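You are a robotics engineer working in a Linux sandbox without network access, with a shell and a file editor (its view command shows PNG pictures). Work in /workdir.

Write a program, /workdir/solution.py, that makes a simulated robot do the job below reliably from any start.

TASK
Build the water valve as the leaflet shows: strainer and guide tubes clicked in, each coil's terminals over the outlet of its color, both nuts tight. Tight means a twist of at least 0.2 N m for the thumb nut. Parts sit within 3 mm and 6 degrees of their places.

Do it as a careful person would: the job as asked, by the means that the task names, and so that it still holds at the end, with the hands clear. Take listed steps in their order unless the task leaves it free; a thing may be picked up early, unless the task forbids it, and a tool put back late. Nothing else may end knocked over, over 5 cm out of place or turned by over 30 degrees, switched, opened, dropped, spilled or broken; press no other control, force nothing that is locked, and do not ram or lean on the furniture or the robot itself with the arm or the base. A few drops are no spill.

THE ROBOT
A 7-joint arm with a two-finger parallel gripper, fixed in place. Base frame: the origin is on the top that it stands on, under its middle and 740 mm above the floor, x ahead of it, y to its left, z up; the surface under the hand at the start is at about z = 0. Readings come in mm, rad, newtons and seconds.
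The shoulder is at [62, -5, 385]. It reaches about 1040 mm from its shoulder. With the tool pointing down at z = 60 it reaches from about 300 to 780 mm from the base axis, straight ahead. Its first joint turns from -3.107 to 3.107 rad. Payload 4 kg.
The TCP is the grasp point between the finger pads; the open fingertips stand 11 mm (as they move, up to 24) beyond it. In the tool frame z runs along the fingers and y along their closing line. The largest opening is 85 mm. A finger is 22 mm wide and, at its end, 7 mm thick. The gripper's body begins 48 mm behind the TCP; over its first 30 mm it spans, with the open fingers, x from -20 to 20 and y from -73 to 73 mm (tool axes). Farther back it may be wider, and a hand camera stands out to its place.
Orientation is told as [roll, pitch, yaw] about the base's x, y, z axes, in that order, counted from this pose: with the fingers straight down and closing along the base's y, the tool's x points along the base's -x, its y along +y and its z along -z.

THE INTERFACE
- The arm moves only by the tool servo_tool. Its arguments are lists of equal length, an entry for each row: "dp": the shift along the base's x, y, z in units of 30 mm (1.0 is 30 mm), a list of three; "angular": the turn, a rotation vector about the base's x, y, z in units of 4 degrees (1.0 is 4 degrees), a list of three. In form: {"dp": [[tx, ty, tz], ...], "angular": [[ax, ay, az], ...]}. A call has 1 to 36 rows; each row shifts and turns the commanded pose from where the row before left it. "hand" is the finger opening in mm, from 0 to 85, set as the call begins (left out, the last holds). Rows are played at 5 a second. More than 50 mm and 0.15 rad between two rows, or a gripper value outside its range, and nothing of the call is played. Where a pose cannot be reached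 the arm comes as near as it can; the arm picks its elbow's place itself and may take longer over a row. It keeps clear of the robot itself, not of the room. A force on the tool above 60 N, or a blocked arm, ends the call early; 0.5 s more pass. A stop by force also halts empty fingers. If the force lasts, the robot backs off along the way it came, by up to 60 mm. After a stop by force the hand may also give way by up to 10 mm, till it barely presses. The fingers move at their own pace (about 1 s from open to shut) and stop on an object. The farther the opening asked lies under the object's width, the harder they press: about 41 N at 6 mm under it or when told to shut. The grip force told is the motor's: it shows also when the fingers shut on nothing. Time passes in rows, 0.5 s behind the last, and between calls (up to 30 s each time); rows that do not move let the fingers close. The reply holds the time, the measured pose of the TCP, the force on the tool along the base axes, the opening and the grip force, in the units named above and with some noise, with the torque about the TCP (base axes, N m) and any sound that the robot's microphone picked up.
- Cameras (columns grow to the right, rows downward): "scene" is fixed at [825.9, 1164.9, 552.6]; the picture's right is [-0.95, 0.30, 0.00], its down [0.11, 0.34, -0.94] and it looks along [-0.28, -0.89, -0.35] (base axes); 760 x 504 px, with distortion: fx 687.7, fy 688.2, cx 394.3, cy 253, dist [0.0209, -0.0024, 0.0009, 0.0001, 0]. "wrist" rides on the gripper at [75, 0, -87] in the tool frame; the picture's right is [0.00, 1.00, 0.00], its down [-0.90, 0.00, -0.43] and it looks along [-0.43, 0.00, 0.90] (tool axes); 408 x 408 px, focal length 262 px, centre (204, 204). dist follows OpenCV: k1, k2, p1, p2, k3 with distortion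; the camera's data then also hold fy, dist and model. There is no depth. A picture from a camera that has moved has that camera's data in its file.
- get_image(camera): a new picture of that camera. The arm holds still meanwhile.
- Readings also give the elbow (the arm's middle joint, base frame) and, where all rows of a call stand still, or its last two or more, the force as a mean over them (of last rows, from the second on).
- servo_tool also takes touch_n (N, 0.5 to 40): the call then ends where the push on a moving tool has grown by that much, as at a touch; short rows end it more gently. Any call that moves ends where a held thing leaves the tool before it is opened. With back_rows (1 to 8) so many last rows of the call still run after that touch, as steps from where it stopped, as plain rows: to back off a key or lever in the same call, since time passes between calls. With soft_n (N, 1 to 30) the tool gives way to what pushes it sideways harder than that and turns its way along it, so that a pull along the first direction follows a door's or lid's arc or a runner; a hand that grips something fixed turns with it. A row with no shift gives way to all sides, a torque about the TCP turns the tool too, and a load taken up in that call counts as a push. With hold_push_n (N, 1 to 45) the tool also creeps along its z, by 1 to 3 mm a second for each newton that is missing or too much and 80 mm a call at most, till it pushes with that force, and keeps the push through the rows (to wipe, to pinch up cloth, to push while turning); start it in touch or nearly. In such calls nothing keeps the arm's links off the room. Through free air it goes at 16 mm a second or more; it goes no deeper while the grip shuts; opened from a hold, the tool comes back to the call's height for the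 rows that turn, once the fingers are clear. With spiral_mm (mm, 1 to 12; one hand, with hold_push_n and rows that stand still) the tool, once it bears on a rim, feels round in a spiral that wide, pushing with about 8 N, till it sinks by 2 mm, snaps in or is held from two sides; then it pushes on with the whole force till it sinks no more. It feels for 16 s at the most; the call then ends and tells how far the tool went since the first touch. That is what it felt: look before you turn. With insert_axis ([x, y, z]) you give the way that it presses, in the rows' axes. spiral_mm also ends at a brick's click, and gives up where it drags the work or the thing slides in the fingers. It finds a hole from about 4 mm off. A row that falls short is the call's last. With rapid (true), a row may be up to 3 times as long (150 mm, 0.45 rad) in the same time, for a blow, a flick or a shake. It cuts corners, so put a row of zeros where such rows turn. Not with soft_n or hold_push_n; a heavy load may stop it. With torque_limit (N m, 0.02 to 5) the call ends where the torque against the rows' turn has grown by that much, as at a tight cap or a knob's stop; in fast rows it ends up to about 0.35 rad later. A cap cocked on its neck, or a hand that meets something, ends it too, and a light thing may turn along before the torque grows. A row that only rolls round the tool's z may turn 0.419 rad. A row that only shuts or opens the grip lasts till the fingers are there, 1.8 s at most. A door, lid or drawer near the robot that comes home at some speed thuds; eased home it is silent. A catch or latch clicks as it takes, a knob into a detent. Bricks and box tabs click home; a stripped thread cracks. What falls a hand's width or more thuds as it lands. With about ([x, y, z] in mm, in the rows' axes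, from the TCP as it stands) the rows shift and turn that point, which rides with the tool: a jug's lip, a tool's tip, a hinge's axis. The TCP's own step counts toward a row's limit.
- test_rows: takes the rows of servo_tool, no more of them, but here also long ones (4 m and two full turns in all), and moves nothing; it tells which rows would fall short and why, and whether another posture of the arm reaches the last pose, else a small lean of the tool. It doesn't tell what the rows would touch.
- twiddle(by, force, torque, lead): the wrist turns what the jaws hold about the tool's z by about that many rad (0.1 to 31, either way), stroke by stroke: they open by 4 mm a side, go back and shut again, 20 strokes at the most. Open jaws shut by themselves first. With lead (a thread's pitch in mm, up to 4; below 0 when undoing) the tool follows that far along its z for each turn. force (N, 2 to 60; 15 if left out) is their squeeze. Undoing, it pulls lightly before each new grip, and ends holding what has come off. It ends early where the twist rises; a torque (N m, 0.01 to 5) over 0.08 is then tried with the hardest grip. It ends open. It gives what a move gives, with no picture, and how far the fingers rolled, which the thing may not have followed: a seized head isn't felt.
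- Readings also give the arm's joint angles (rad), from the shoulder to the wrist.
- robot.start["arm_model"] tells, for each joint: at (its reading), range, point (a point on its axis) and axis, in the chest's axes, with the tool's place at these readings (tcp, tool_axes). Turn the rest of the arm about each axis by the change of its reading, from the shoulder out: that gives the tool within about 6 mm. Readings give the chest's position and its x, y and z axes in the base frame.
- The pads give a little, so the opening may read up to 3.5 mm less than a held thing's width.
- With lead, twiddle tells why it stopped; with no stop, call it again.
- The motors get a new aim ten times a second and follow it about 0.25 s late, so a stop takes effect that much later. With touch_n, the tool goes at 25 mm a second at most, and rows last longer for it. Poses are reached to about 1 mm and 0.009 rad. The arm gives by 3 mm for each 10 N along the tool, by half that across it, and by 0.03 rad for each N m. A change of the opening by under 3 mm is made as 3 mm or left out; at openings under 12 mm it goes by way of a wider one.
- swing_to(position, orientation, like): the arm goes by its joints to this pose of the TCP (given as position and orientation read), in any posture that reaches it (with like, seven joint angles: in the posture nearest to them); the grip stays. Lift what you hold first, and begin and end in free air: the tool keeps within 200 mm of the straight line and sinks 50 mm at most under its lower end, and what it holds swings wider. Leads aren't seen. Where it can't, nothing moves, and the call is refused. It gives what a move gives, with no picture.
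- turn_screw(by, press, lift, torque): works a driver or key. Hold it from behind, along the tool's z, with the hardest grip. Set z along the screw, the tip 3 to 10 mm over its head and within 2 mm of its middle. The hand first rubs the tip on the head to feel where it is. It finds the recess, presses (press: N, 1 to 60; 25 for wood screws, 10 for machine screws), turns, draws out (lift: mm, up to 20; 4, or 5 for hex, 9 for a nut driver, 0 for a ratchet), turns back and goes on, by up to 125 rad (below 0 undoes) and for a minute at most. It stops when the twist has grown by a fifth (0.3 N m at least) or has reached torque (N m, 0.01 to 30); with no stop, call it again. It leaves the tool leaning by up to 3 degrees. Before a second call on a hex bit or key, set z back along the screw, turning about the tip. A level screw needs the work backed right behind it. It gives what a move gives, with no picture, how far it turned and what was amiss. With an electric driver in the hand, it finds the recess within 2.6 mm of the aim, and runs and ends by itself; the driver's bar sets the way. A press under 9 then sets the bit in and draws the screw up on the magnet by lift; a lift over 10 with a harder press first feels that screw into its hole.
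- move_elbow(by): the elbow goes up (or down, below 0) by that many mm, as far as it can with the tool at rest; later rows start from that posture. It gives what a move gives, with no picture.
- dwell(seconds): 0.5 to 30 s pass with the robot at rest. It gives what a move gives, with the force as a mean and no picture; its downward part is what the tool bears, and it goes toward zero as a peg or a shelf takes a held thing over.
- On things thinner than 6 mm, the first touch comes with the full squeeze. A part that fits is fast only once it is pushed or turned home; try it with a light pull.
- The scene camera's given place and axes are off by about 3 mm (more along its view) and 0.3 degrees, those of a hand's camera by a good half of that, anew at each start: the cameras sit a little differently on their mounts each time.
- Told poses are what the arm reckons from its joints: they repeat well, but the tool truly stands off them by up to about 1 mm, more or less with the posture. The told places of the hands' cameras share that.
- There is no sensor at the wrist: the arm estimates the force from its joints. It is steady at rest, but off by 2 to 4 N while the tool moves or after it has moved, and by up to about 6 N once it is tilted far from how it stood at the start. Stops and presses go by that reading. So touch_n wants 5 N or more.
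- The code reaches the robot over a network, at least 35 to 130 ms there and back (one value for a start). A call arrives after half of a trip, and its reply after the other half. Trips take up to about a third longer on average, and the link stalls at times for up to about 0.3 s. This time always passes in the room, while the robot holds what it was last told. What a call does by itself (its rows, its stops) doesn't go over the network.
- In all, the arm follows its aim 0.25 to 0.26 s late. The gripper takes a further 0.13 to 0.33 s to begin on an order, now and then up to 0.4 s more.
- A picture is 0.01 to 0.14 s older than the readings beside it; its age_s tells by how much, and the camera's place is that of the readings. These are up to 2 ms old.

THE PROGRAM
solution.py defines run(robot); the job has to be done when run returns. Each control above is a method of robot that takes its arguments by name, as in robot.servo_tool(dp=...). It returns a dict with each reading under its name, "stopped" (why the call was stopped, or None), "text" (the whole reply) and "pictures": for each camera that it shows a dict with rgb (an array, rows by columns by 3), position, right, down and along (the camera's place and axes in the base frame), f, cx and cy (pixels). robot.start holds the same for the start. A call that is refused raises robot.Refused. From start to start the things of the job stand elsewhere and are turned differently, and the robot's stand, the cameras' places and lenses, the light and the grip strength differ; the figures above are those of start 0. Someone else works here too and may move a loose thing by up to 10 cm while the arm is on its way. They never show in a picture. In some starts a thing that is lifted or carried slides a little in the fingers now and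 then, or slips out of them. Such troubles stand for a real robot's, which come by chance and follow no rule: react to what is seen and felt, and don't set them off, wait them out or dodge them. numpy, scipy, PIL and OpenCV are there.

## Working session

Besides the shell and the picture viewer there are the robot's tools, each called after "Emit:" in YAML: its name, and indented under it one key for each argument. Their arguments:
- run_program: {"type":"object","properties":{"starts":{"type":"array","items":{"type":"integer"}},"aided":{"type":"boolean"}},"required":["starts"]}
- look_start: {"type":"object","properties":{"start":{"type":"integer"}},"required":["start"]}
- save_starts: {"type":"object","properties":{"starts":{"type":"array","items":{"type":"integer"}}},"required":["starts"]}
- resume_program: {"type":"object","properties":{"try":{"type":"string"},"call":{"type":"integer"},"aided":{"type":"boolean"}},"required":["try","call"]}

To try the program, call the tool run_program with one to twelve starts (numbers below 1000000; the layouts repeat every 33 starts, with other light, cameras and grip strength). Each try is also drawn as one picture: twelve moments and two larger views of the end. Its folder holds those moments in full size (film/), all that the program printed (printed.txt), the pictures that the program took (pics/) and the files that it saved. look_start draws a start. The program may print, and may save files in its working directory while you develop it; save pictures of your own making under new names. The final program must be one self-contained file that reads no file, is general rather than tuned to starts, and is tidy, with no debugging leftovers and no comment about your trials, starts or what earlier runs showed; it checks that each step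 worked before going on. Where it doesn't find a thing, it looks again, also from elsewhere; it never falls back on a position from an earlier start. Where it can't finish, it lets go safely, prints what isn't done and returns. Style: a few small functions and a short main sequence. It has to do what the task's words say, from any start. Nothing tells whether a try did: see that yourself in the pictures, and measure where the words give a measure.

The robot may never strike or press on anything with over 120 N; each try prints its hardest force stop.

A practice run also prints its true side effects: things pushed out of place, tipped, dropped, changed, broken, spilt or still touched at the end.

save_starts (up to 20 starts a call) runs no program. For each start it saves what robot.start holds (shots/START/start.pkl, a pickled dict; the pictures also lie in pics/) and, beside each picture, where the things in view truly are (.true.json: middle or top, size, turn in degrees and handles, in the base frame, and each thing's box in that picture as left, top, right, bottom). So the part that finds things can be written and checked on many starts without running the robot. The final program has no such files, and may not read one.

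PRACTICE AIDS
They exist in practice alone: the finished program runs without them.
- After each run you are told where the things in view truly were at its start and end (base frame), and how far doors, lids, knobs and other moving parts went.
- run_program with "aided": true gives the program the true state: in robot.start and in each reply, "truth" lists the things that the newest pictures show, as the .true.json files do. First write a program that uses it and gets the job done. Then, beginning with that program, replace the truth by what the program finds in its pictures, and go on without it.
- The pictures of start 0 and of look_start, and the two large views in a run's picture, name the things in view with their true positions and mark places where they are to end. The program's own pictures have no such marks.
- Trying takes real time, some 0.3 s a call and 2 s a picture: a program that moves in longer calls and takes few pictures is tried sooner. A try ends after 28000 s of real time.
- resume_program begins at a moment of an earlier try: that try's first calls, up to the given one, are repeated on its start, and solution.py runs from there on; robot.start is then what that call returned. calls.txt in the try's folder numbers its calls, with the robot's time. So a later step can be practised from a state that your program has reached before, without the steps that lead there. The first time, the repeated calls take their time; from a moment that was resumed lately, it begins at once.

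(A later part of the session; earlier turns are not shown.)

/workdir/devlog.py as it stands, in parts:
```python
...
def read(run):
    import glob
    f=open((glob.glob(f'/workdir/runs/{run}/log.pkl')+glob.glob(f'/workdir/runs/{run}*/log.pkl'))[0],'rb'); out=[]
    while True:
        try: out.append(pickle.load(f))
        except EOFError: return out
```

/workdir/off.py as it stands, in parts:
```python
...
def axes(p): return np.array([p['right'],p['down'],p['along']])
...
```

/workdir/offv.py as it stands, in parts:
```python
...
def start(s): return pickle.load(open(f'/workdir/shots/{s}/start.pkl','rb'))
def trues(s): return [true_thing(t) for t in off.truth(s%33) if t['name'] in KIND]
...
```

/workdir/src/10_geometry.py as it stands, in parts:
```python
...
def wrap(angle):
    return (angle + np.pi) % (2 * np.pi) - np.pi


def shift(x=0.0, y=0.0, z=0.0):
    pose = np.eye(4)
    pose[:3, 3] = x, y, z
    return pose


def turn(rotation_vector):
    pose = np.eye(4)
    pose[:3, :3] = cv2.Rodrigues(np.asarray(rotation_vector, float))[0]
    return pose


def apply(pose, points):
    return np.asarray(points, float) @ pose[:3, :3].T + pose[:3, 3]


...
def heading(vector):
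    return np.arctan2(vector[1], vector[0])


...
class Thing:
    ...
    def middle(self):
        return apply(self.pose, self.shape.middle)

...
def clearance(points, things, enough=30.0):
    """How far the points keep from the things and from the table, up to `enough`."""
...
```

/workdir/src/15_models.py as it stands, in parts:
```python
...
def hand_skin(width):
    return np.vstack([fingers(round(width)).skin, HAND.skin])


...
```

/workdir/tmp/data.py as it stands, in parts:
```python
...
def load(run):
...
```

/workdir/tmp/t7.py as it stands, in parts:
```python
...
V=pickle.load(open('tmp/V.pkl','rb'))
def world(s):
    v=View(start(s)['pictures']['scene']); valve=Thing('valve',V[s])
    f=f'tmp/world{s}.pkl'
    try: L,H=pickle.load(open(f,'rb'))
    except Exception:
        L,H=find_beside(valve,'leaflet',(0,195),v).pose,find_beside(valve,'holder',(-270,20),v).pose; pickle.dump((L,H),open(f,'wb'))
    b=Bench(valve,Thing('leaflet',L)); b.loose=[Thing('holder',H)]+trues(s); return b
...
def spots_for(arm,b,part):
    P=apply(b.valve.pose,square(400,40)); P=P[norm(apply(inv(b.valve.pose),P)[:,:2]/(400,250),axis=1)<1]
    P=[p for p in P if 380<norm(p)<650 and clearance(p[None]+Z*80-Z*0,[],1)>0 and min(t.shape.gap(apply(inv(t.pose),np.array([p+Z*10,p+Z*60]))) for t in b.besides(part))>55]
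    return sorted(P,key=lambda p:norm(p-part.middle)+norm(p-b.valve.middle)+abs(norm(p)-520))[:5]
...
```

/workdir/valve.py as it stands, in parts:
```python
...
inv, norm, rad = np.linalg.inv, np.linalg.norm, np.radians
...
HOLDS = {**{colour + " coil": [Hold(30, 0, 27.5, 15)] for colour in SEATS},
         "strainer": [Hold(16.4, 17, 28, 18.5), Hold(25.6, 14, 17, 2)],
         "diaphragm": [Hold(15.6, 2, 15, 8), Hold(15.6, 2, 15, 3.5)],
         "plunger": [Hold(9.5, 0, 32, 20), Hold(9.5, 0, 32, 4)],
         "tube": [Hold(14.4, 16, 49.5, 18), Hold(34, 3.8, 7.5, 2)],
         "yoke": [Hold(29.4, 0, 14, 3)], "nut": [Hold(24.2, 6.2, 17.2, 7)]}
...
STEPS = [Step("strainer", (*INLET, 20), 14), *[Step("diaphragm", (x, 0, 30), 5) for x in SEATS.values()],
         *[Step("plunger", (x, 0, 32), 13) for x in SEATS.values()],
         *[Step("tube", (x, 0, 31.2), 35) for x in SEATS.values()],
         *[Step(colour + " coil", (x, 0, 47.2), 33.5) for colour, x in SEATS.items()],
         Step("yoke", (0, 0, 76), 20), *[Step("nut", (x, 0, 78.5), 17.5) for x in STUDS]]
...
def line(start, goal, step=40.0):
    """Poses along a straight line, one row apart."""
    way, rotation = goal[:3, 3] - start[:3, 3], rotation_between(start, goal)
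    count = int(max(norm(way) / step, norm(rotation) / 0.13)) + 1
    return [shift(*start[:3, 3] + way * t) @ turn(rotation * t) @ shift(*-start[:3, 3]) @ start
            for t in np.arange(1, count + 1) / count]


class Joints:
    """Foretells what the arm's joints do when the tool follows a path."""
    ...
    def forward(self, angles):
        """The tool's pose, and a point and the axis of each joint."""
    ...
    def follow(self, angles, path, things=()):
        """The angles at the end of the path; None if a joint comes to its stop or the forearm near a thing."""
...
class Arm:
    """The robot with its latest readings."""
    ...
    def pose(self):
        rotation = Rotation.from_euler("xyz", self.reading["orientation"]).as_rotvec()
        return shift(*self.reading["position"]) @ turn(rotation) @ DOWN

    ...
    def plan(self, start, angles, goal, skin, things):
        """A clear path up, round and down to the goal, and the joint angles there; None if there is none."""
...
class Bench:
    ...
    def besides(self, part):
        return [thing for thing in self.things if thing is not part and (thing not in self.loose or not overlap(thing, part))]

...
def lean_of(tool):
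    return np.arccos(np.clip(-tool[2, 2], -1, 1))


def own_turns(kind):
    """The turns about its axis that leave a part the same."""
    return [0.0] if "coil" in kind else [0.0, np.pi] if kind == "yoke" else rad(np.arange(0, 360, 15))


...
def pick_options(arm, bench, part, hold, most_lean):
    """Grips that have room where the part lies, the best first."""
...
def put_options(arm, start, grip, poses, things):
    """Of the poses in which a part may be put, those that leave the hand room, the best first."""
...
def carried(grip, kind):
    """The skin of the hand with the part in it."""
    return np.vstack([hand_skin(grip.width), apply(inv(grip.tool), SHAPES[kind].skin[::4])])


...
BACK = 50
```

```bash
cd /workdir && cat solution.py devlog.py offv.py off.py tmp/t7.py tmp/data.py; ls . runs shots | head -80
```

```text
import sys; sys.path.insert(0,'/workdir')
from valve import *
from devlog import Logged
import time
def go(arm,goal,things,**kw):
    p=arm.plan(arm.pose,arm.angles,goal,hand_skin(85),things)
    if p is None: return False
    st=arm.play(p[0]+[goal],**kw)
    print('go',len(p[0]),'t',arm.reading['time'],'err',(arm.pose[:3,3]-goal[:3,3]).round(1),'qerr',(arm.angles-p[1]).round(2),'q',arm.angles.round(2),st,'REACH' if 'out of reach' in arm.reading['text'] else '')
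    return True
def run(robot):
    t0=time.time(); print('began',time.strftime('%X'))
    robot=Logged(robot,80); arm=Arm(robot)
    sc=View(robot.start['pictures']['scene'])
    valve=find_valve(sc); leaflet,s1=find_beside(valve,'leaflet',(0,195),sc); holder,s2=find_beside(valve,'holder',(-270,20),sc)
    things=[valve,leaflet,holder,Thing('prop',leaflet.pose),Thing('wall',leaflet.pose),Thing('stand',np.eye(4))]
    r,b=arm.joints.polar(valve.pose@DOWN)[:2]; views=[]
    for spin in np.array([2,0,-2])*np.sign(arm.angles[6]):
        if go(arm,arm.joints.from_polar(np.clip(r,290,700),b,155,0,0,spin),things): views.append(arm.view())
    mount=slack(2,2,2,.3,.3,.3)
    valve,off=refine(valve,views,slack(10,10,yaw=3),reaches=(8,5,3,2,1.5,1.5),mount=mount)
    things[0]=valve; arm.offset=off
    print('offset',off[:3,3].round(2),np.degrees(rotation_between(np.eye(4),off)).round(2))
    robot.note('world',things=[(t.kind,t.pose) for t in things],offset=off)
    cells=apply(valve.pose,square(520,40)+(0,0,15)); loc=square(520,40)
    cells=cells[((loc[:,0]+15)/540)**2+((loc[:,1]-20)/370)**2<1]
    cells=cells[[clearance(c[None],things[1:2]+things[3:])>10 for c in cells]]
    def quality(cam): return cam.sees(cells,things)*np.clip((540-norm(cells-cam.eye,axis=1))/170,0,1)
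    cam=views[-1]; rel=inv(arm.pose)@cam.pose@off
    seen=sum(quality(v) for v in views)
    C=[(r,b+d/r,230,0,0,s) for r in (290,400,510,620,730) for d in np.arange(-900,901,110) if abs(b+d/r)<2.2 for s in np.arange(-2.5,2.6,1)]
    P=[arm.joints.from_polar(*c) for c in C]
    ok=[norm(cells[:,:2]-p[:2,3],axis=1).min()<100 and clearance(apply(p,hand_skin(85)),things)>25 for p in P]
    C=np.array(C)[ok]; P=[p for p,k in zip(P,ok) if k]; Q=np.array([quality(cam.at(p@rel)) for p in P])
    print(len(P),'candidates',len(cells),'cells',time.time()-t0)
    for k in range(11):
        here=arm.joints.polar(arm.pose)
        cost=4+np.maximum(norm([p[:3,3]-arm.pose[:3,3] for p in P],axis=1)/230,abs(C[:,5]-here[5])/.7)
        for i in np.argsort(-(Q@0.25**seen)/cost)[:10]:
            if go(arm,P[i],things): break
        seen+=quality(arm.view()); print('unseen',(seen<.3).sum(),(seen<1).sum(),(seen<1.5).sum())
    print('ended',time.strftime('%X'),time.time()-t0)
"""dev wrapper: logs all calls and replies to log.pkl in the run folder"""
import pickle, time
class Logged:
    def __init__(s,robot,limit=1500):
        s._r=robot; s.start=robot.start; s.Refused=robot.Refused; s._f=open('log.pkl','wb'); s.n=0; s._limit=limit; s._t0=time.time()
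        s._put('start',{},robot.start)
    def _put(s,name,kw,r):
        r=dict(r); r['pictures']={c:{k:v for k,v in p.items()} for c,p in r.get('pictures',{}).items()}
        pickle.dump((s.n,name,kw,r,time.time()-s._t0),s._f); s._f.flush()
    def note(s,tag,**data):
        pickle.dump((s.n,'note',dict(tag=tag,**data),{},time.time()-s._t0),s._f); s._f.flush()
    def __getattr__(s,name):
        def call(**kw):
            if s.n>=s._limit: raise SystemExit('dev call limit')
            r=getattr(s._r,name)(**kw); s.n+=1; s._put(name,kw,r); return r
        return call
def read(run):
    import glob
    f=open((glob.glob(f'/workdir/runs/{run}/log.pkl')+glob.glob(f'/workdir/runs/{run}*/log.pkl'))[0],'rb'); out=[]
    while True:
        try: out.append(pickle.load(f))
        except EOFError: return out
from valve import *
import off,pickle
KIND={'diaphragm':'diaphragm','valve plunger':'plunger','guide tube':'tube','inlet strainer':'strainer','thumb nut':'nut','blue coil':'blue coil','green coil':'green coil','brown coil':'brown coil','coil yoke':'yoke'}
np.set_printoptions(suppress=True,linewidth=170,precision=2)
def true_thing(t):
    k=KIND[t['name']]
    return Thing(k,shift(*t['centre'])@turn(Z*rad(t['yaw']))@turn(X*rad(t['tilt']))@shift(0,3.6 if 'coil' in k else 0,-t['size'][2]/2))
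def start(s): return pickle.load(open(f'/workdir/shots/{s}/start.pkl','rb'))
def trues(s): return [true_thing(t) for t in off.truth(s%33) if t['name'] in KIND]
def overlay(view,things,zoom=2,step=2,gamma=.75,labels=None,colour=(255,0,255),mask=False):
    im=cv2.resize(view.rgb,None,fx=zoom,fy=zoom,interpolation=cv2.INTER_CUBIC); im=(255*np.clip(im/255,0,1)**gamma).astype(np.uint8)
    if mask:
        m=cv2.resize(view.free,None,fx=zoom,fy=zoom,interpolation=cv2.INTER_NEAREST); im[cv2.morphologyEx(m,cv2.MORPH_GRADIENT,np.ones((2,2)))>0]=(0,255,0)
    for i,t in enumerate(things):
        P,_=t.shape.outline(apply(inv(t.pose),view.eye),step*view.pixel_size(t.middle)); uv=(view.project(apply(t.pose,P))+.5)*zoom-.5
        for q in uv[(abs(uv)<5000).all(1)]: cv2.circle(im,(int(round(q[0])),int(round(q[1]))),0 if zoom<3 else 1,colour,-1)
        if labels and len(uv) and (abs(uv)<5000).all(): cv2.putText(im,labels[i],(int(uv[:,0].max()),int(uv[:,1].min())),0,.4,(0,255,255))
    return im
def pose_of(r): return shift(*r['position'])@turn(Rotation.from_euler('xyz',r['orientation']).as_rotvec())@DOWN
import devlog,types
def survey(run):
    """world things, offset and the calibrated wrist views of a logged run"""
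    L=devlog.read(run); W=[kw for n,name,kw,r,t in L if name=='note' and kw['tag']=='world'][0]
    arm=Arm(types.SimpleNamespace(start=L[0][3])); arm.offset=W['offset']; views=[]
    for n,name,kw,r,t in L:
        if 'position' in r: arm.reading=r
        if 'wrist' in r.get('pictures',{}): views.append(arm.view(r['pictures']['wrist']))
    return [Thing(*t) for t in W['things']],arm,views
"""offline helpers"""
import json, cv2, numpy as np, glob, pickle
def load(f):
    d=json.load(open(f.replace('.png','.json')))
    for k in ('position','right','down','along','dist'):
        if k in d: d[k]=np.array(d[k],float)
    d['rgb']=cv2.imread(f)[:,:,::-1].copy(); return d
def axes(p): return np.array([p['right'],p['down'],p['along']])
def K(p): return np.array([[p['f'],0,p['cx']],[0,p.get('fy',p['f']),p['cy']],[0,0,1.]])
def project(p,X):
    X=np.asarray(X,float); c=(X-p['position'])@axes(p).T
    x=c[...,0]/c[...,2]; y=c[...,1]/c[...,2]
    if 'dist' in p:
        k1,k2,p1,p2,k3=p['dist']; r=x*x+y*y; g=1+k1*r+k2*r*r+k3*r**3
        x,y=x*g+2*p1*x*y+p2*(r+2*x*x),y*g+p1*(r+2*y*y)+2*p2*x*y
    return np.stack([p['f']*x+p['cx'],p.get('fy',p['f'])*y+p['cy']],-1)
def ray(p,uv):
    n=cv2.undistortPoints(np.array(uv,float).reshape(-1,1,2),K(p),p.get('dist',np.zeros(5))).reshape(-1,2)
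    return np.c_[n,np.ones(len(n))]@axes(p)
def onz(p,uv,z):
    r=ray(p,uv); return p['position']+r*((z-p['position'][2])/r[:,2])[:,None]
def ortho(p,c,half,z,res,yaw=0):
    n=int(2*half/res); g=(np.arange(n)-(n-1)/2)*res
    u,v=np.meshgrid(g,-g); cs,sn=np.cos(yaw),np.sin(yaw)
    X=np.stack([c[0]+u*cs-v*sn,c[1]+u*sn+v*cs,np.full_like(u,z)],-1)
    m=project(p,X).astype(np.float32)
    return cv2.remap(p['rgb'],m[...,0],m[...,1],cv2.INTER_CUBIC)
def save(f,rgb): cv2.imwrite(f,np.ascontiguousarray(rgb[:,:,::-1]))
def grid(ims,cols):
    h=max(i.shape[0] for i in ims); w=max(i.shape[1] for i in ims); rows=(len(ims)+cols-1)//cols
    M=np.zeros((rows*h,cols*w,3),np.uint8)
    for k,i in enumerate(ims): M[k//cols*h:k//cols*h+i.shape[0],k%cols*w:k%cols*w+i.shape[1]]=i
    return M
def truth(s):
    A={}
    for c in('scene','wrist'):
        for t in json.load(open(f'/workdir/shots/{s}/pics/000_{c}.true.json'))['things']: A[(t['name'],tuple(t['centre']))]=t
    return list(A.values())
from offv import *
import time,sys
V=pickle.load(open('tmp/V.pkl','rb'))
def world(s):
    v=View(start(s)['pictures']['scene']); valve=Thing('valve',V[s])
    f=f'tmp/world{s}.pkl'
    try: L,H=pickle.load(open(f,'rb'))
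    except Exception:
        L,H=find_beside(valve,'leaflet',(0,195),v).pose,find_beside(valve,'holder',(-270,20),v).pose; pickle.dump((L,H),open(f,'wb'))
    b=Bench(valve,Thing('leaflet',L)); b.loose=[Thing('holder',H)]+trues(s); return b
def set_arm(arm,pose,q):
    arm.reading=dict(arm.reading); arm.reading['position']=pose[:3,3]; arm.reading['orientation']=Rotation.from_matrix((pose@DOWN)[:3,:3]).as_euler('xyz'); arm.reading['joint angles']=q
def spots_for(arm,b,part):
    P=apply(b.valve.pose,square(400,40)); P=P[norm(apply(inv(b.valve.pose),P)[:,:2]/(400,250),axis=1)<1]
    P=[p for p in P if 380<norm(p)<650 and clearance(p[None]+Z*80-Z*0,[],1)>0 and min(t.shape.gap(apply(inv(t.pose),np.array([p+Z*10,p+Z*60]))) for t in b.besides(part))>55]
    return sorted(P,key=lambda p:norm(p-part.middle)+norm(p-b.valve.middle)+abs(norm(p)-520))[:5]
if __name__=='__main__':
  for s in range(int(sys.argv[1]),33,2):
    b=world(s); arm=Arm(types.SimpleNamespace(start=start(s))); out=[]; T0=time.time()
    for step in STEPS:
        part=min([p for p in b.loose if p.kind==step.kind],key=lambda p:norm(p.middle-b.valve.middle))
        goal=b.valve.pose@shift(*step.place)
        for k in range(3):
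            t0=time.time()
            r=plan_move(arm,b,part,HOLDS[step.kind][0],rad(31),[goal@turn(Z*a) for a in own_turns(step.kind)],step.entry) if part.tilt<1.2 else None; how='d'
            if r is None:
                sp=spots_for(arm,b,part)
                for h in HOLDS[step.kind]:
                    r=plan_move(arm,b,part,h,rad(76),[shift(*p)@turn(Z*a) for p in sp for a in rad(np.arange(0,360,30))],10); how='S%.0f'%h.width
                    if r: break
            if r is None: out.append('FAIL(%s %s r%.0f)'%(step.kind,apply(inv(b.valve.pose),part.middle)[:2].round(),norm(part.middle))); break
            g,look,pose,way=r; set_arm(arm,way[0][-1],way[1])
            if how!='d' or g.cost>1.6 or time.time()-t0>3: out.append('%s:%s l%.0f/%.0f c%.1f %.0fs'%(step.kind[:4],how,np.degrees(lean_of(part.pose@g.tool)),np.degrees(lean_of(g.tool)),g.cost,time.time()-t0))
            if how=='d': break
            part.pose=pose
        b.loose.remove(part); b.built.append(Thing(step.kind,goal))
    print(s,'%.0fs'%(time.time()-T0),' | '.join(out),flush=True)
from offv import *
import glob,os
def recal(run):
    things,arm,views=survey(run)
    raw=[v.at(v.pose@inv(arm.offset)) for v in views]
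    fits=[best_fit([Thing('valve',things[0].pose@turn(Z*rad(a))) for a in (-2,0,2)],v,square(16,1.5),slack(5,5,3,yaw=3),keep=2)[0] for v in raw[1:4]]
    th=Thing('valve',shift(*np.mean([f.pose[:3,3] for f in fits],0)[:2])@turn(Z*heading(fits[1].pose[:,0])))
    th,o=refine(th,raw[1:4],slack(10,10,yaw=3),reaches=(5,3,2,1.5,1.5,1.5),mount=slack(2,2,2,.3,.3,.3))
    things[0]=th; arm.offset=o; pics=[]
    for n,name,kw,r,t in devlog.read(run):
        if 'position' in r: last=r
        if 'wrist' in r.get('pictures',{}): pics.append((last['position'],last['orientation'],last['width'],r['pictures']['wrist']))
    return dict(things=[(t.kind,t.pose) for t in things],offset=o,pics=pics)
def load(run):
    f=f'/workdir/tmp/{run}.pkl'
    if not os.path.exists(f): pickle.dump(recal(run),open(f,'wb'))
    D=pickle.load(open(f,'rb')); s=int(run.split('start')[1])
    arm=Arm(types.SimpleNamespace(start=start(s%33))); arm.offset=D['offset']; views=[]
    for p,o,w,pic in D['pics']:
        arm.reading=dict(position=p,orientation=o,width=w); views.append(arm.view(pic))
    return [Thing(*t) for t in D['things']],views,trues(s)
.:
__pycache__
build.sh
devlib.py
devlog.py
meas.py
off.py
offv.py
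old
pics
runs
shots
solution.py
src
start0
tmp
tools_montage.py
valve.py

runs:
002_start1
004_start14
005_start0
006_start1
007_start1
008_start16
008_start17
008_start3
008_start30

shots:
0
1
10
11
12
13
14
15
16
17
18
19
2
20
21
22
23
24
25
26
27
28
29
3
30
31
32
4
5
6
7
8
9
```

View /workdir/start0/pics/000_scene.png

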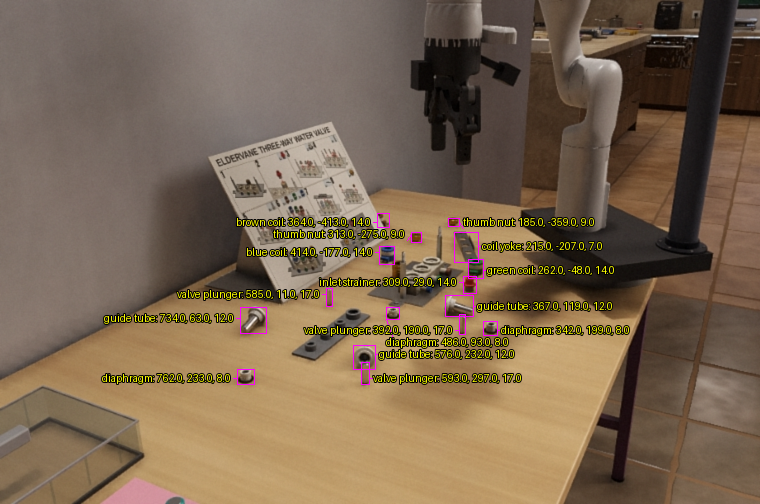

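```bash
cd /workdir && ls pics tmp | head -120; cat shots/0/pics/000_scene.true.json | python3 -c "
import json,sys
d=json.load(sys.stdin)
for k,v in d.items():
    if k!='things': print(k,v)
for t in d['things']: print(t)"
```

```text
pics:

tmp:
008_start16.pkl
008_start17.pkl
008_start3.pkl
008_start30.pkl
V.pkl
a.png
b.png
c.png
data.py
det16.pkl
det17.pkl
det3.pkl
det30.pkl
m1.png
m2.png
m_parts.py
m_valve.py
o1
o2
t1.py
t2.py
t3.py
t4.py
t5.py
t6.py
t7.py
t_col.py
t_hand.py
t_lay.py
t_leaf.py
t_pad.py
t_scene.py
tab.py
tab2.py
tri.py
world0.pkl
world1.pkl
world10.pkl
world11.pkl
world12.pkl
world13.pkl
world15.pkl
world17.pkl
world19.pkl
world2.pkl
world21.pkl
world3.pkl
world4.pkl
world5.pkl
world6.pkl
world7.pkl
world8.pkl
world9.pkl
time_s 0.0
{'name': 'diaphragm', 'centre': [486.0, 93.0, 8.0], 'size': [24.0, 24.0, 15.0], 'yaw': -96.0, 'tilt': 0, 'foot_top_z': [0.0, 15.0], 'box': [386, 307, 399, 319]}
{'name': 'valve plunger', 'centre': [392.0, 190.0, 17.0], 'size': [10.0, 10.0, 34.0], 'yaw': -34.0, 'tilt': 0, 'foot_top_z': [0.0, 34.0], 'box': [459, 314, 465, 334]}
{'name': 'blue coil', 'centre': [414.0, -177.0, 14.0], 'size': [30.0, 37.0, 28.0], 'yaw': 140.0, 'tilt': 0, 'foot_top_z': [0.0, 28.0], 'box': [379, 246, 394, 264]}
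{'name': 'diaphragm', 'centre': [762.0, 233.0, 8.0], 'size': [24.0, 24.0, 15.0], 'yaw': 114.0, 'tilt': 0, 'foot_top_z': [0.0, 15.0], 'box': [237, 369, 254, 384]}
{'name': 'valve plunger', 'centre': [585.0, 11.0, 17.0], 'size': [10.0, 10.0, 34.0], 'yaw': -168.0, 'tilt': 0, 'foot_top_z': [0.0, 34.0], 'box': [326, 288, 332, 306]}
{'name': 'green coil', 'centre': [262.0, -48.0, 14.0], 'size': [30.0, 37.0, 28.0], 'yaw': 143.0, 'tilt': 0, 'foot_top_z': [0.0, 28.0], 'box': [468, 259, 483, 278]}
{'name': 'diaphragm', 'centre': [342.0, 199.0, 8.0], 'size': [24.0, 24.0, 15.0], 'yaw': 69.0, 'tilt': 0, 'foot_top_z': [0.0, 15.0], 'box': [483, 321, 497, 335]}
{'name': 'valve plunger', 'centre': [593.0, 297.0, 17.0], 'size': [10.0, 10.0, 34.0], 'yaw': 1.0, 'tilt': 0, 'foot_top_z': [0.0, 34.0], 'box': [361, 362, 369, 384]}
{'name': 'brown coil', 'centre': [364.0, -413.0, 14.0], 'size': [30.0, 37.0, 28.0], 'yaw': -120.0, 'tilt': 0, 'foot_top_z': [0.0, 28.0], 'box': [377, 213, 389, 227]}
{'name': 'coil yoke', 'centre': [215.0, -207.0, 7.0], 'size': [196.0, 30.0, 14.0], 'yaw': 75.0, 'tilt': 0, 'foot_top_z': [0.0, 14.0], 'box': [454, 232, 478, 262]}
{'name': 'guide tube', 'centre': [367.0, 119.0, 12.0], 'size': [35.0, 33.0, 50.0], 'yaw': -122.0, 'tilt': 103, 'foot_top_z': [-9.0, 34.0], 'box': [445, 295, 473, 316]}
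{'name': 'guide tube', 'centre': [734.0, 63.0, 12.0], 'size': [35.0, 33.0, 50.0], 'yaw': 141.0, 'tilt': 103, 'foot_top_z': [-9.0, 34.0], 'box': [240, 307, 266, 333]}
{'name': 'guide tube', 'centre': [576.0, 232.0, 12.0], 'size': [35.0, 33.0, 50.0], 'yaw': -17.0, 'tilt': 103, 'foot_top_z': [-9.0, 34.0], 'box': [353, 345, 375, 369]}
{'name': 'thumb nut', 'centre': [313.0, -275.0, 9.0], 'size': [25.0, 24.0, 17.0], 'yaw': -61.0, 'tilt': 0, 'foot_top_z': [0.0, 17.0], 'box': [411, 232, 421, 242]}
{'name': 'thumb nut', 'centre': [185.0, -359.0, 9.0], 'size': [25.0, 24.0, 17.0], 'yaw': 85.0, 'tilt': 0, 'foot_top_z': [0.0, 17.0], 'box': [448, 218, 459, 226]}
{'name': 'inlet strainer', 'centre': [309.0, 29.0, 14.0], 'size': [26.0, 25.0, 28.0], 'yaw': -166.0, 'tilt': 0, 'foot_top_z': [0.0, 28.0], 'box': [463, 276, 476, 293]}
```

```bash
cd /workdir && cat > tmp/tab3.py <<'E'
from offv import *
import sys; sys.path.insert(0,'tmp')
from t7 import *
print(np.array(start(0)['arm_model']['range']).T)
for s in range(33):
    T=trues(s); o=[]
    for t in T:
        m=t.middle; r=norm(m[:2]-(60,0))
        if t.tilt>.1:
            a=np.degrees(wrap(heading(t.pose[:,2])-heading(m-(60,0,0))))
            o.append('%s r%.0f a%.0f'%(t.kind[:4],r,a))
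        elif r>700 or r<215: o.append('[%s r%.0f]'%(t.kind[:5],r))
    print(s,len(T),'v%.0f'%norm(V[s][:2,3]-(60,0)),' '.join(o))
E
python3 tmp/tab3.py
```

```text
[[-3.05 -2.2  -3.05  0.03 -3.05 -2.04 -3.05]
 [ 3.05  2.2   3.05  2.53  3.05  2.04  3.05]]
0 16 v328 [diaph r740] [green r206] tube r329 a127 tube r677 a46 tube r566 a-131
1 16 v257 [brown r129] tube r567 a-179 tube r393 a-1 tube r643 a85
2 16 v411 [plung r809] [green r160] [plung r710] tube r531 a-169 tube r545 a-139 tube r847 a-40 [nut r154]
3 16 v277 [blue  r172] tube r616 a170 tube r478 a132 tube r450 a68
4 16 v285 [blue  r210] [brown r146] tube r437 a-113 tube r527 a120 tube r244 a-23
5 16 v329 [diaph r726] [plung r713] tube r580 a31 tube r492 a92 tube r396 a81
6 16 v373 [diaph r717] [diaph r761] [plung r759] tube r268 a-116 tube r490 a1 tube r577 a56
7 16 v308 tube r647 a132 tube r620 a143 tube r697 a-6 stra r282 a126
8 16 v390 [diaph r775] tube r554 a112 tube r802 a122 tube r595 a105
9 16 v250 [diaph r760] [brown r211] tube r666 a-90 tube r449 a169 tube r629 a71 [nut r134]
10 16 v328 [plung r722] [blue  r179] tube r458 a54 tube r732 a-173 tube r719 a170
11 16 v416 [plung r836] tube r818 a93 tube r365 a-35 tube r718 a179 [strai r800]
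12 15 v343 [plung r720] [brown r156] tube r621 a-20 tube r421 a-86 tube r757 a83
13 16 v391 [diaph r706] tube r783 a-114 tube r820 a41 tube r761 a87
14 15 v311 [brown r203] tube r742 a-175 tube r456 a4 tube r407 a-13
15 16 v397 [diaph r802] plun r662 a117 tube r539 a47 tube r780 a-42 tube r708 a132 [strai r761]
16 16 v324 tube r287 a123 tube r530 a-61 tube r551 a162
17 16 v347 tube r461 a166 tube r756 a50 tube r539 a-154 stra r671 a47
18 16 v478 [diaph r796] [blue  r181] [diaph r712] tube r744 a-153 tube r432 a-97 tube r724 a-2
19 16 v484 [blue  r842] plun r295 a-43 [green r818] [yoke r734] tube r375 a-146 tube r365 a129 tube r400 a172
20 16 v326 [diaph r739] tube r587 a-97 tube r747 a86 tube r480 a55
21 15 v270 [plung r141] tube r147 a132 tube r375 a112 tube r436 a28 stra r375 a-11
22 16 v482 [diaph r799] [blue  r138] [diaph r714] [plung r712] [plung r787] tube r625 a34 tube r565 a116 tube r667 a-94
23 16 v354 tube r437 a-137 tube r320 a-54 tube r511 a54
24 16 v399 [plung r125] tube r266 a93 tube r414 a-150 tube r446 a62 [nut r703] [nut r781]
25 16 v297 [blue  r169] [diaph r707] tube r674 a71 tube r378 a-142 tube r570 a-179
26 16 v304 [brown r165] tube r728 a-42 tube r698 a-1 tube r382 a-57 [nut r170]
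27 16 v405 [blue  r762] [plung r152] [green r799] [brown r753] tube r167 a-19 tube r285 a64 tube r484 a38
28 16 v481 [brown r707] [yoke r702] tube r425 a-25 tube r100 a170 tube r528 a98 [nut r837] [nut r905]
29 16 v391 [plung r769] [diaph r716] [plung r802] [brown r192] tube r326 a-170 tube r509 a49 tube r404 a75
30 16 v496 [diaph r797] tube r576 a0 tube r917 a16 tube r675 a3 [strai r708]
31 16 v330 [plung r711] [green r179] tube r740 a-133 tube r439 a-22 tube r346 a-171
32 15 v355 [diaph r781] tube r718 a-123 tube r455 a-139 tube r819 a-23
```

```bash
cd /workdir && python3 - <<'E'
from offv import *
st=start(0); J=Joints(st); print(J.points.round(1),J.axes.round(2),J.zero,J.tool.round(1),J.shoulder,J.wrist)
p,P,A=J.forward(np.array([0,0.,0,0,0,0,0])); print(p.round(1),P.round(1),A.round(2))
for s in (1,5,9,20): 
    J=Joints(start(s)); p,P,A=J.forward(np.zeros(7)); print(s,p[:3].round(1).tolist(),start(s)['joint angles'],start(s)['position'])
L=devlog.read('007_start1')
for n,name,kw,r,t in L:
    if name!='note' and name not in('servo_tool','get_image'): print(n,name,kw if name!='test_rows' else '',r.get('text','')[:600])
E
grep -h -i "elbow\|swing" runs/*/calls.txt | head
```

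```text
[[ 60.   -0.1 256.4]
 [ 62.1  -5.1 384.7]
 [159.8  29.2 568. ]
 [250.9  74.1 752.3]
 [390.4 214.9 687.4]
 [463.3 284.1 653.9]
 [463.4 284.3 486.4]] [[ 0.    0.    1.  ]
 [-0.39  0.92  0.  ]
 [-0.45 -0.19 -0.87]
 [-0.64  0.75  0.17]
 [-0.69 -0.65  0.32]
 [-0.69  0.73 -0.  ]
 [-0.   -0.    1.  ]] [ 0.4   0.51 -0.34  1.41  0.18  1.25  2.38] [[ -1.    0.    0.  463.7]
 [  0.    1.    0.  284.5]
 [ -0.    0.   -1.  344.4]
 [  0.    0.    0.    1. ]] [ 60.   -0.1 384.7] [  -0.16   -0.12 -309.5 ]
[[  -1.     0.    -0.    60. ]
 [  -0.    -1.     0.     1.2]
 [  -0.     0.     1.  1429.4]
 [   0.     0.     0.     1. ]] [[  60.    -0.1  256.4]
 [  60.    -5.5  384.7]
 [  60.   -11.9  595.1]
 [  60.    -5.5  805.5]
 [  59.9    1.  1013.9]
 [  59.9    1.1 1119.9]
 [  60.     1.3 1287.4]] [[ 0.  0.  1.]
 [-0.  1.  0.]
 [-0. -0. -1.]
 [ 0.  1. -0.]
 [ 0. -0. -1.]
 [ 0.  1. -0.]
 [ 0. -0. -1.]]
1 [[-1.0, 0.0, -0.0, 60.1], [-0.0, -1.0, 0.0, 1.5], [-0.0, 0.0, 1.0, 1429.5]] [0.278, 0.604, 0.864, 1.545, -0.48, 1.213, -2.473] [531.0, -117.8, 306.6]
5 [[-1.0, -0.0, 0.0, 60.0], [0.0, -1.0, -0.0, 1.2], [0.0, -0.0, 1.0, 1429.5]] [0.412, 0.555, 0.798, 1.503, -0.408, 1.257, -2.704] [542.1, -36.8, 331.0]
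9 [[-1.0, 0.0, 0.0, 60.0], [-0.0, -1.0, 0.0, 1.4], [0.0, 0.0, 1.0, 1429.3]] [0.466, 0.497, -0.274, 1.386, 0.134, 1.278, 2.395] [456.8, 294.7, 356.2]
20 [[-1.0, -0.0, 0.0, 60.1], [0.0, -1.0, -0.0, 1.3], [0.0, -0.0, 1.0, 1429.5]] [-0.623, 0.59, -1.379, 1.609, 0.586, 1.431, 2.332] [451.6, 87.9, 388.5]
0 start {} time: 0.0
position: [531.0, -117.8, 306.6]
orientation: [0.0, -0.002, 0.0]
ft_force: [0.0, 0.0, 0.0]
moment: [0.0, 0.0, 0.0]
width: 85.2
finger_force: 0.1
joint angles: [0.278, 0.604, 0.864, 1.545, -0.48, 1.213, -2.473]
elbow: [295.9, 58.9, 728.1]
chest position: [0.0, 0.1, 384.8]
chest axes: [[1.0, 0.0004, 0.0], [-0.0004, 1.0, 0.0], [0.0, 0.0, 1.0]]
5 dwell {'seconds': 1} time: 12.6
position: [429.4, 379.7, 129.6]
orientation: [0.004, 0.002, -2.025]
ft_force: [-1.0, 1.8, -1.0]
mean force: [-1.06, 1.88, -1.0]
moment: [-0.34, -0.4, 0.19]
width: 85.2
finger_force: 0.0
joint angles: [0.681, 0.852, -0.201, 1.538, 0.222, 0.771, 0.145]
elbow: [308.8, 194.0, 662.9]
chest position: [0.0, 0.1, 384.8]
chest axes: [[1.0, 0.0, 0.0], [0.0, 1.0, 0.0], [0.0, 0.0, 1.0]]
22 dwell {'seconds': 0.5} time: 30.3
position: [430.2, 381.1, 12.0]
orientation: [0.0, 0.007, 2.695]
ft_force: [-0.7, 0.8, -1.3]
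mean force: [-0.72, 0.68, -1.34]
moment: [0.04, -0.36, 0.2]
width: 85.2
finger_force: 0.2
joint angles: [0.899, 1.065, 0.166, 1.538, -0.262, 0.56, -1.042]
elbow: [293.9, 284.9, 588.2]
chest position: [0.0, 0.1, 384.8]
chest axes: [[1.0, 0.0, 0.0], [0.0, 1.0, 0.0], [0.0, 0.0, 1.0]]
25 dwell {'seconds': 0.5} time: 35.3
position: [429.8, 380.1, 19.5]
orientation: [-0.002, -0.001, 2.686]
ft_force: [-0.7, -0.4, -2.9]
mean force: [-0.87, -0.43, -2.85]
moment: [0.09, -0.36, 0.24]
width: 60.5
finger_force: 0.0
joint angles: [0.892, 1.047, 0.164, 1.545, -0.265, 0.571, -1.04]
elbow: [293.0, 281.1, 594.0]
chest position: [0.0, 0.1, 384.8]
chest axes: [[1.0, 0.0, 0.0], [0.0, 1.0, 0.0], [0.0, 0.0, 1.0]]
28 dwell {'seconds': 0.5} time: 40.2
position: [430.1, 378.9, 23.3]
orientation: [-0.002, -0.002, 2.695]
ft_force: [-1.2, -0.1, -3.7]
mean force: [-1.12, -0.28, -3.55]
moment: [0.12, -0.46, 0.05]
width: 40.5
finger_force: 0.0
joint angles: [0.89, 1.038, 0.162, 1.55, -0.262, 0.574, -1.033]
elbow: [293.0, 278.9, 596.9]
chest position: [0.0, 0.1, 384.8]
chest axes: [[1.0, 0.0, 0.0], [0.0, 1.0, 0.0], [0.0, 0.0, 1.0]]
31 dwell {'seconds': 0.5} time: 44.8
position: [430.4, 380.3, 24.8]
orientation: [0.002, 0.0, 2.686]
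ft_force: [-0.3, 1.0, -1.0]
mean force: [-0.35, 0.99, -0.96]
moment: [-0.27, -0.26, 0.17]
width: 25.2
finger_force: 0.1
joint angles: [0.897, 1.038, 0.169, 1.543, -0.264, 0.585, -1.044]
elbow: [290.9, 280.1, 598.1]
chest position: [0.0, 0.1, 384.8]
chest axes: [[1.0, 0.0, 0.0], [0.0, 1.0, 0.0], [0.0, 0.0, 1.0]]
34 dwell {'seconds': 0.5} time: 49.2
position: [429.9, 380.2, 25.0]
orientation: [0.002, 0.0, 2.695]
ft_force: [-0.5, 1.2, -1.5]
mean force: [-0.49, 1.11, -1.37]
moment: [-0.24, -0.12, -0.03]
width: 12.5
finger_force: 0.1
joint angles: [0.895, 1.037, 0.168, 1.543, -0.262, 0.585, -1.037]
elbow: [291.0, 280.1, 597.9]
chest position: [0.0, 0.1, 384.8]
chest axes: [[1.0, 0.0, 0.0], [0.0, 1.0, 0.0], [0.0, 0.0, 1.0]]
40 test_rows  would fall short: row 2, 3 (row 2: joint 4 at its end (1 is at the shoulder); short by 191.0 mm and 0.0 rad; another posture of the arm reaches the last pose)
41 test_rows  would fall short: row 3, 4, 5, 6 (row 3: joint 7 at its end (1 is at the shoulder); short by 0.0 mm and 0.419 rad; another posture of the arm reaches the last pose)
42 test_rows  every row is in reach
43 test_rows  would fall short: row 1, 2 (row 1: joint 4 at its end (1 is at the shoulder); short by 5.0 mm and 0.0 rad; no clear posture reaches the last pose from here; it does with the tool turned by [-0.471, 0.227, 0.0] rad about the base axes)
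58 move_elbow {'by': 200} time: 110.5
position: [276.2, 340.9, 149.8]
orientation: [0.101, -0.504, 2.075]
ft_force: [-2.6, 3.1, -1.8]
moment: [-0.21, -0.23, -0.1]
width: 12.5
finger_force: 0.1
joint angles: [0.503, 0.7, -0.161, 2.056, -0.794, 0.59, -0.958]
elbow: [298.9, 124.9, 708.2]
out of reach, approached as far as the arm can: row 1
chest position: [0.0, 0.1, 384.8]
chest axes: [[1.0, 0.0, 0.0], [0.0, 1.0, 0.0], [0.0, 0.0, 1.0]]
1 11.7 s swing_to
58 110.5 s move_elbow
```

```bash
cd /workdir && cat > tmp/t8.py <<'E'
from offv import *
import sys,time; sys.path.insert(0,'tmp')
from t7 import world,set_arm,spots_for
import collections
def diag(arm,bench,part,hold,most_lean,poses,entry,N=25):
    others=bench.besides(part); C=collections.Counter(); t0=time.time()
    for grip,cost in itertools.islice(pick_options(arm,bench,part,hold,most_lean),N):
        tool=part.pose@grip.tool
        puts=[pose for pose,_ in itertools.islice(put_options(arm,tool,grip,poses,others),5)]
        if not puts: C['noput']+=1; continue
        look=arm.plan(arm.pose,arm.angles,tool@shift(z=-BACK),hand_skin(grip.opening),bench.things)
        if not look: C['look']+=1; continue
        angles=arm.joints.follow(look[1],line(tool@shift(z=-BACK),tool))
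        if angles is None: C['appr']+=1; continue
        for pose in puts:
            way=arm.plan(tool,angles,shift(z=entry+5)@pose@grip.tool,carried(grip,part.kind),others)
            if way and arm.joints.follow(way[1],[pose@grip.tool]) is not None: C['ok']+=1; break
        else: C['way']+=1
        if C['ok']: break
    return dict(C),round(time.time()-t0,1)
for s in map(int,sys.argv[1:]):
    b=world(s); arm=Arm(types.SimpleNamespace(start=start(s)))
    for part in b.loose:
        if part.kind=='holder': continue
        r=norm(part.middle[:2]-(60,0))
        if part.tilt<.1 and 260<r<690: continue
        step=[x for x in STEPS if x.kind==part.kind][0]; goal=b.valve.pose@shift(*step.place)
        o=[]
        if part.tilt<.1: o.append(diag(arm,b,part,HOLDS[step.kind][0],rad(31),[goal@turn(Z*a) for a in own_turns(step.kind)],step.entry))
        if not o or 'ok' not in o[0][0]:
            sp=spots_for(arm,b,part)
            for h in HOLDS[step.kind]: o.append(diag(arm,b,part,h,rad(76),[shift(*p)@turn(Z*a) for p in sp for a in rad(np.arange(0,360,30))],10))
        print(s,part.kind,'r%.0f'%r,'a%.0f'%np.degrees(wrap(heading(part.pose[:,2])-heading(part.middle-(60,0,0)))) if part.tilt>.1 else '',o,flush=True)
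E
(timeout 500 python3 tmp/t8.py 1 2 3 6 > tmp/o1 2>&1 &) ; timeout 500 python3 tmp/t8.py 7 9 15 19 > tmp/o2 2>&1; sleep 5; cat tmp/o1 tmp/o2
```

```text
1 brown coil r129  [({'ok': 1}, 0.2)]
1 tube r567 a-179 [({'noput': 1, 'ok': 1}, 2.0), ({'noput': 15}, 1.6)]
1 tube r393 a-1 [({'noput': 15}, 1.8), ({'noput': 9}, 1.1)]
1 tube r643 a85 [({'noput': 15, 'way': 3}, 4.4), ({'noput': 15}, 1.5)]
2 plunger r809  [({'ok': 1}, 1.3)]
2 green coil r160  [({}, 0.1), ({'ok': 1}, 2.2)]
2 plunger r710  [({'ok': 1}, 0.5)]
2 yoke r260  [({'look': 2, 'ok': 1}, 0.8)]
2 tube r531 a-169 [({'noput': 7, 'look': 1, 'ok': 1}, 2.5), ({'noput': 15}, 2.2)]
2 tube r545 a-139 [({'ok': 1}, 0.8), ({'noput': 15}, 1.6)]
2 tube r847 a-40 [({}, 0.2), ({}, 0.0)]
2 nut r154  [({'ok': 1}, 0.3)]
3 blue coil r172  [({'way': 3}, 1.7), ({'way': 1, 'ok': 1}, 2.4)]
3 tube r616 a170 [({'ok': 1}, 0.4), ({'noput': 15}, 1.7)]
3 tube r478 a132 [({'noput': 4, 'ok': 1}, 1.3), ({'noput': 15}, 1.8)]
3 tube r450 a68 [({'ok': 1}, 0.6), ({'noput': 15}, 1.4)]
6 diaphragm r717  [({'ok': 1}, 0.7)]
6 green coil r255  [({'ok': 1}, 0.2)]
6 diaphragm r761  [({'ok': 1}, 0.6)]
6 plunger r759  [({'ok': 1}, 0.4)]
6 yoke r251  [({'look': 2, 'ok': 1}, 0.6)]
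6 tube r268 a-116 [({'appr': 1, 'ok': 1}, 0.7), ({'noput': 9}, 1.3)]
6 tube r490 a1 [({'noput': 3, 'ok': 1}, 0.9), ({'noput': 12}, 1.7)]
6 tube r577 a56 [({'noput': 12}, 1.7), ({'noput': 12}, 1.7)]
6 strainer r693  [({'ok': 1}, 0.3)]
7 blue coil r229  [({'ok': 1}, 0.3)]
7 diaphragm r255  [({'ok': 1}, 0.5)]
7 yoke r249  [({'ok': 1}, 0.3)]
7 tube r647 a132 [({'noput': 1, 'ok': 1}, 0.6), ({'noput': 15}, 1.7)]
7 tube r620 a143 [({'noput': 6, 'ok': 1}, 1.4), ({'noput': 15}, 1.8)]
7 tube r697 a-6 [({}, 0.2), ({}, 0.1)]
7 strainer r282 a126 [({}, 0.0), ({}, 0.2)]
9 diaphragm r760  [({'way': 6, 'ok': 1}, 5.9)]
9 plunger r231  [({'ok': 1}, 4.6)]
9 brown coil r211  [({'ok': 1}, 0.1)]
9 yoke r254  [({'look': 3, 'ok': 1}, 1.5)]
9 tube r666 a-90 [({'noput': 3, 'ok': 1}, 0.5), ({'noput': 15}, 1.7)]
9 tube r449 a169 [({'noput': 18}, 2.0), ({'noput': 6}, 0.7)]
9 tube r629 a71 [({'noput': 12}, 1.5), ({'noput': 6}, 0.8)]
9 nut r134  [({'way': 1, 'ok': 1}, 1.0)]
15 diaphragm r802  [({'ok': 1}, 0.7)]
15 plunger r662 a117 [({}, 0.1), ({'noput': 6}, 0.9)]
15 tube r539 a47 [({'noput': 15, 'way': 3}, 4.5), ({'noput': 12}, 1.5)]
15 tube r780 a-42 [({}, 0.2), ({}, 0.0)]
15 tube r708 a132 [({'ok': 1}, 0.2), ({'noput': 3}, 0.5)]
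15 strainer r761  [({'ok': 1}, 0.5)]
19 blue coil r842  [({}, 0.0), ({}, 0.1)]
19 plunger r295 a-43 [({}, 0.1), ({'noput': 6}, 0.8)]
19 green coil r818  [({}, 0.0), ({}, 0.1)]
19 yoke r734  [({}, 0.0), ({}, 0.0)]
19 tube r375 a-146 [({'noput': 6}, 0.9), ({'noput': 6}, 0.8)]
19 tube r365 a129 [({'noput': 13, 'way': 3, 'look': 9}, 7.5), ({'noput': 15}, 1.7)]
19 tube r400 a172 [({'noput': 6}, 0.9), ({}, 0.0)]
```

```bash
cd /workdir && cat > tmp/t9.py <<'E'
from offv import *
import sys,time; sys.path.insert(0,'tmp')
from t7 import world,set_arm,spots_for
for s,rr in ((9,449),(1,393),(19,400)):
  b=world(s); arm=Arm(types.SimpleNamespace(start=start(s)))
  for part in b.loose:
    if part.kind=='tube' and abs(norm(part.middle[:2]-(60,0))-rr)<2:
        sp=spots_for(arm,b,part); print(s,np.array(sp).round(),part.middle.round())
        for grip,cost in itertools.islice(pick_options(arm,b,part,HOLDS['tube'][0],rad(76)),8):
            print(round(cost,2),np.degrees([lean_of(part.pose@grip.tool),lean_of(grip.tool)]).round(),grip.tool[:3,3].round(1),'cam up at put' if grip.tool[2,0]>0 else 'cam low', apply(grip.tool,hand_skin(23))[:,2].min().round(1),
              [round(max(clearance(apply(shift(*p)@turn(Z*a)@grip.tool,hand_skin(23)),b.besides(part),9) for a in rad(np.arange(0,360,30))),1) for p in sp])
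E
python3 tmp/t9.py
```

```text
9 [[449. 235.   0.]
 [421. 263.   0.]
 [506.  65.   0.]
 [393. 291.   0.]
 [364. 263.   0.]] [449. 224.  12.]
5.93 [28. 75.] [ 0.  19.5 35.2] cam up at put -0.4 [np.float64(3.6), np.float64(3.6), np.float64(3.6), np.float64(3.6), np.float64(3.6)]
6.49 [28. 75.] [ 0.  19.5 35.2] cam low -35.6 [np.float64(-31.6), np.float64(-31.6), np.float64(-31.6), np.float64(-31.6), np.float64(-31.6)]
7.04 [28. 75.] [ 0.  19.6 35. ] cam up at put -0.6 [np.float64(3.4), np.float64(3.4), np.float64(3.4), np.float64(3.4), np.float64(3.4)]
7.22 [28. 75.] [ 0.  19.4 35.3] cam up at put -0.2 [np.float64(3.8), np.float64(3.8), np.float64(3.8), np.float64(3.8), np.float64(3.8)]
7.6 [28. 75.] [ 0.  19.6 35. ] cam low -35.8 [np.float64(-31.8), np.float64(-31.8), np.float64(-31.8), np.float64(-31.8), np.float64(-31.8)]
7.78 [28. 75.] [ 0.  19.4 35.3] cam low -35.5 [np.float64(-31.5), np.float64(-31.5), np.float64(-31.5), np.float64(-31.5), np.float64(-31.5)]
11.05 [32. 75.] [ 6.1 22.7 35.1] cam up at put -0.5 [np.float64(3.5), np.float64(3.5), np.float64(3.5), np.float64(3.5), np.float64(3.5)]
11.05 [32. 75.] [-6.1 22.7 35.1] cam up at put -0.5 [np.float64(3.5), np.float64(3.5), np.float64(3.5), np.float64(3.5), np.float64(3.5)]
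1 [[ 470. -118.    0.]
 [ 443.   80.    0.]
 [ 472.  108.    0.]
 [ 500.  136.    0.]
 [ 444.  137.    0.]] [ 428. -140.   12.]
7.28 [28. 75.] [ 0.  19.5 35.2] cam low -35.6 [np.float64(-31.6), np.float64(-31.6), np.float64(-31.6), np.float64(-31.6), np.float64(-31.6)]
8.4 [28. 75.] [ 0.  19.6 35. ] cam low -35.8 [np.float64(-31.8), np.float64(-31.8), np.float64(-31.8), np.float64(-31.8), np.float64(-31.8)]
8.57 [28. 75.] [ 0.  19.4 35.3] cam low -35.5 [np.float64(-31.5), np.float64(-31.5), np.float64(-31.5), np.float64(-31.5), np.float64(-31.5)]
8.92 [36. 68.] [ 0.  19.7 37.8] cam low -18.9 [np.float64(-14.9), np.float64(-14.9), np.float64(-14.9), np.float64(-14.9), np.float64(-14.9)]
8.92 [36. 68.] [ 0.  19.6 38.1] cam low -18.7 [np.float64(-14.7), np.float64(-14.7), np.float64(-14.7), np.float64(-14.7), np.float64(-14.7)]
11.12 [36. 68.] [ 0.  20.1 39.8] cam low -17.0 [np.float64(-13.0), np.float64(-13.0), np.float64(-13.0), np.float64(-13.0), np.float64(-13.0)]
12.4 [32. 75.] [ 6.1 22.7 35.1] cam low -35.7 [np.float64(-31.7), np.float64(-31.7), np.float64(-31.7), np.float64(-31.7), np.float64(-31.7)]
12.4 [32. 75.] [-6.1 22.7 35.1] cam low -35.7 [np.float64(-31.7), np.float64(-31.7), np.float64(-31.7), np.float64(-31.7), np.float64(-31.7)]
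19 [[ 502.   82.    0.]
 [ 474.  110.    0.]
 [ 418.  111.    0.]
 [ 472. -229.    0.]
 [ 444. -257.    0.]] [450.  86.  12.]
10.88 [32. 75.] [-6.1 22.7 35.1] cam up at put -0.5 [np.float64(3.5), np.float64(3.5), np.float64(3.3), np.float64(3.5), np.float64(3.5)]
11.64 [32. 75.] [-6.1 22.7 35.1] cam low -35.7 [np.float64(-31.7), np.float64(-31.7), np.float64(-31.7), np.float64(-31.7), np.float64(-31.7)]
12.08 [32. 75.] [-6.1 22.7 35.1] cam up at put -0.5 [np.float64(3.5), np.float64(3.5), np.float64(3.3), np.float64(3.5), np.float64(3.5)]
12.08 [32. 75.] [-6.1 22.7 35.1] cam up at put -0.5 [np.float64(3.5), np.float64(3.5), np.float64(3.3), np.float64(3.5), np.float64(3.5)]
12.84 [32. 75.] [-6.1 22.7 35.1] cam low -35.7 [np.float64(-31.7), np.float64(-31.7), np.float64(-31.7), np.float64(-31.7), np.float64(-31.7)]
12.84 [32. 75.] [-6.1 22.7 35.1] cam low -35.7 [np.float64(-31.7), np.float64(-31.7), np.float64(-31.7), np.float64(-31.7), np.float64(-31.7)]
```

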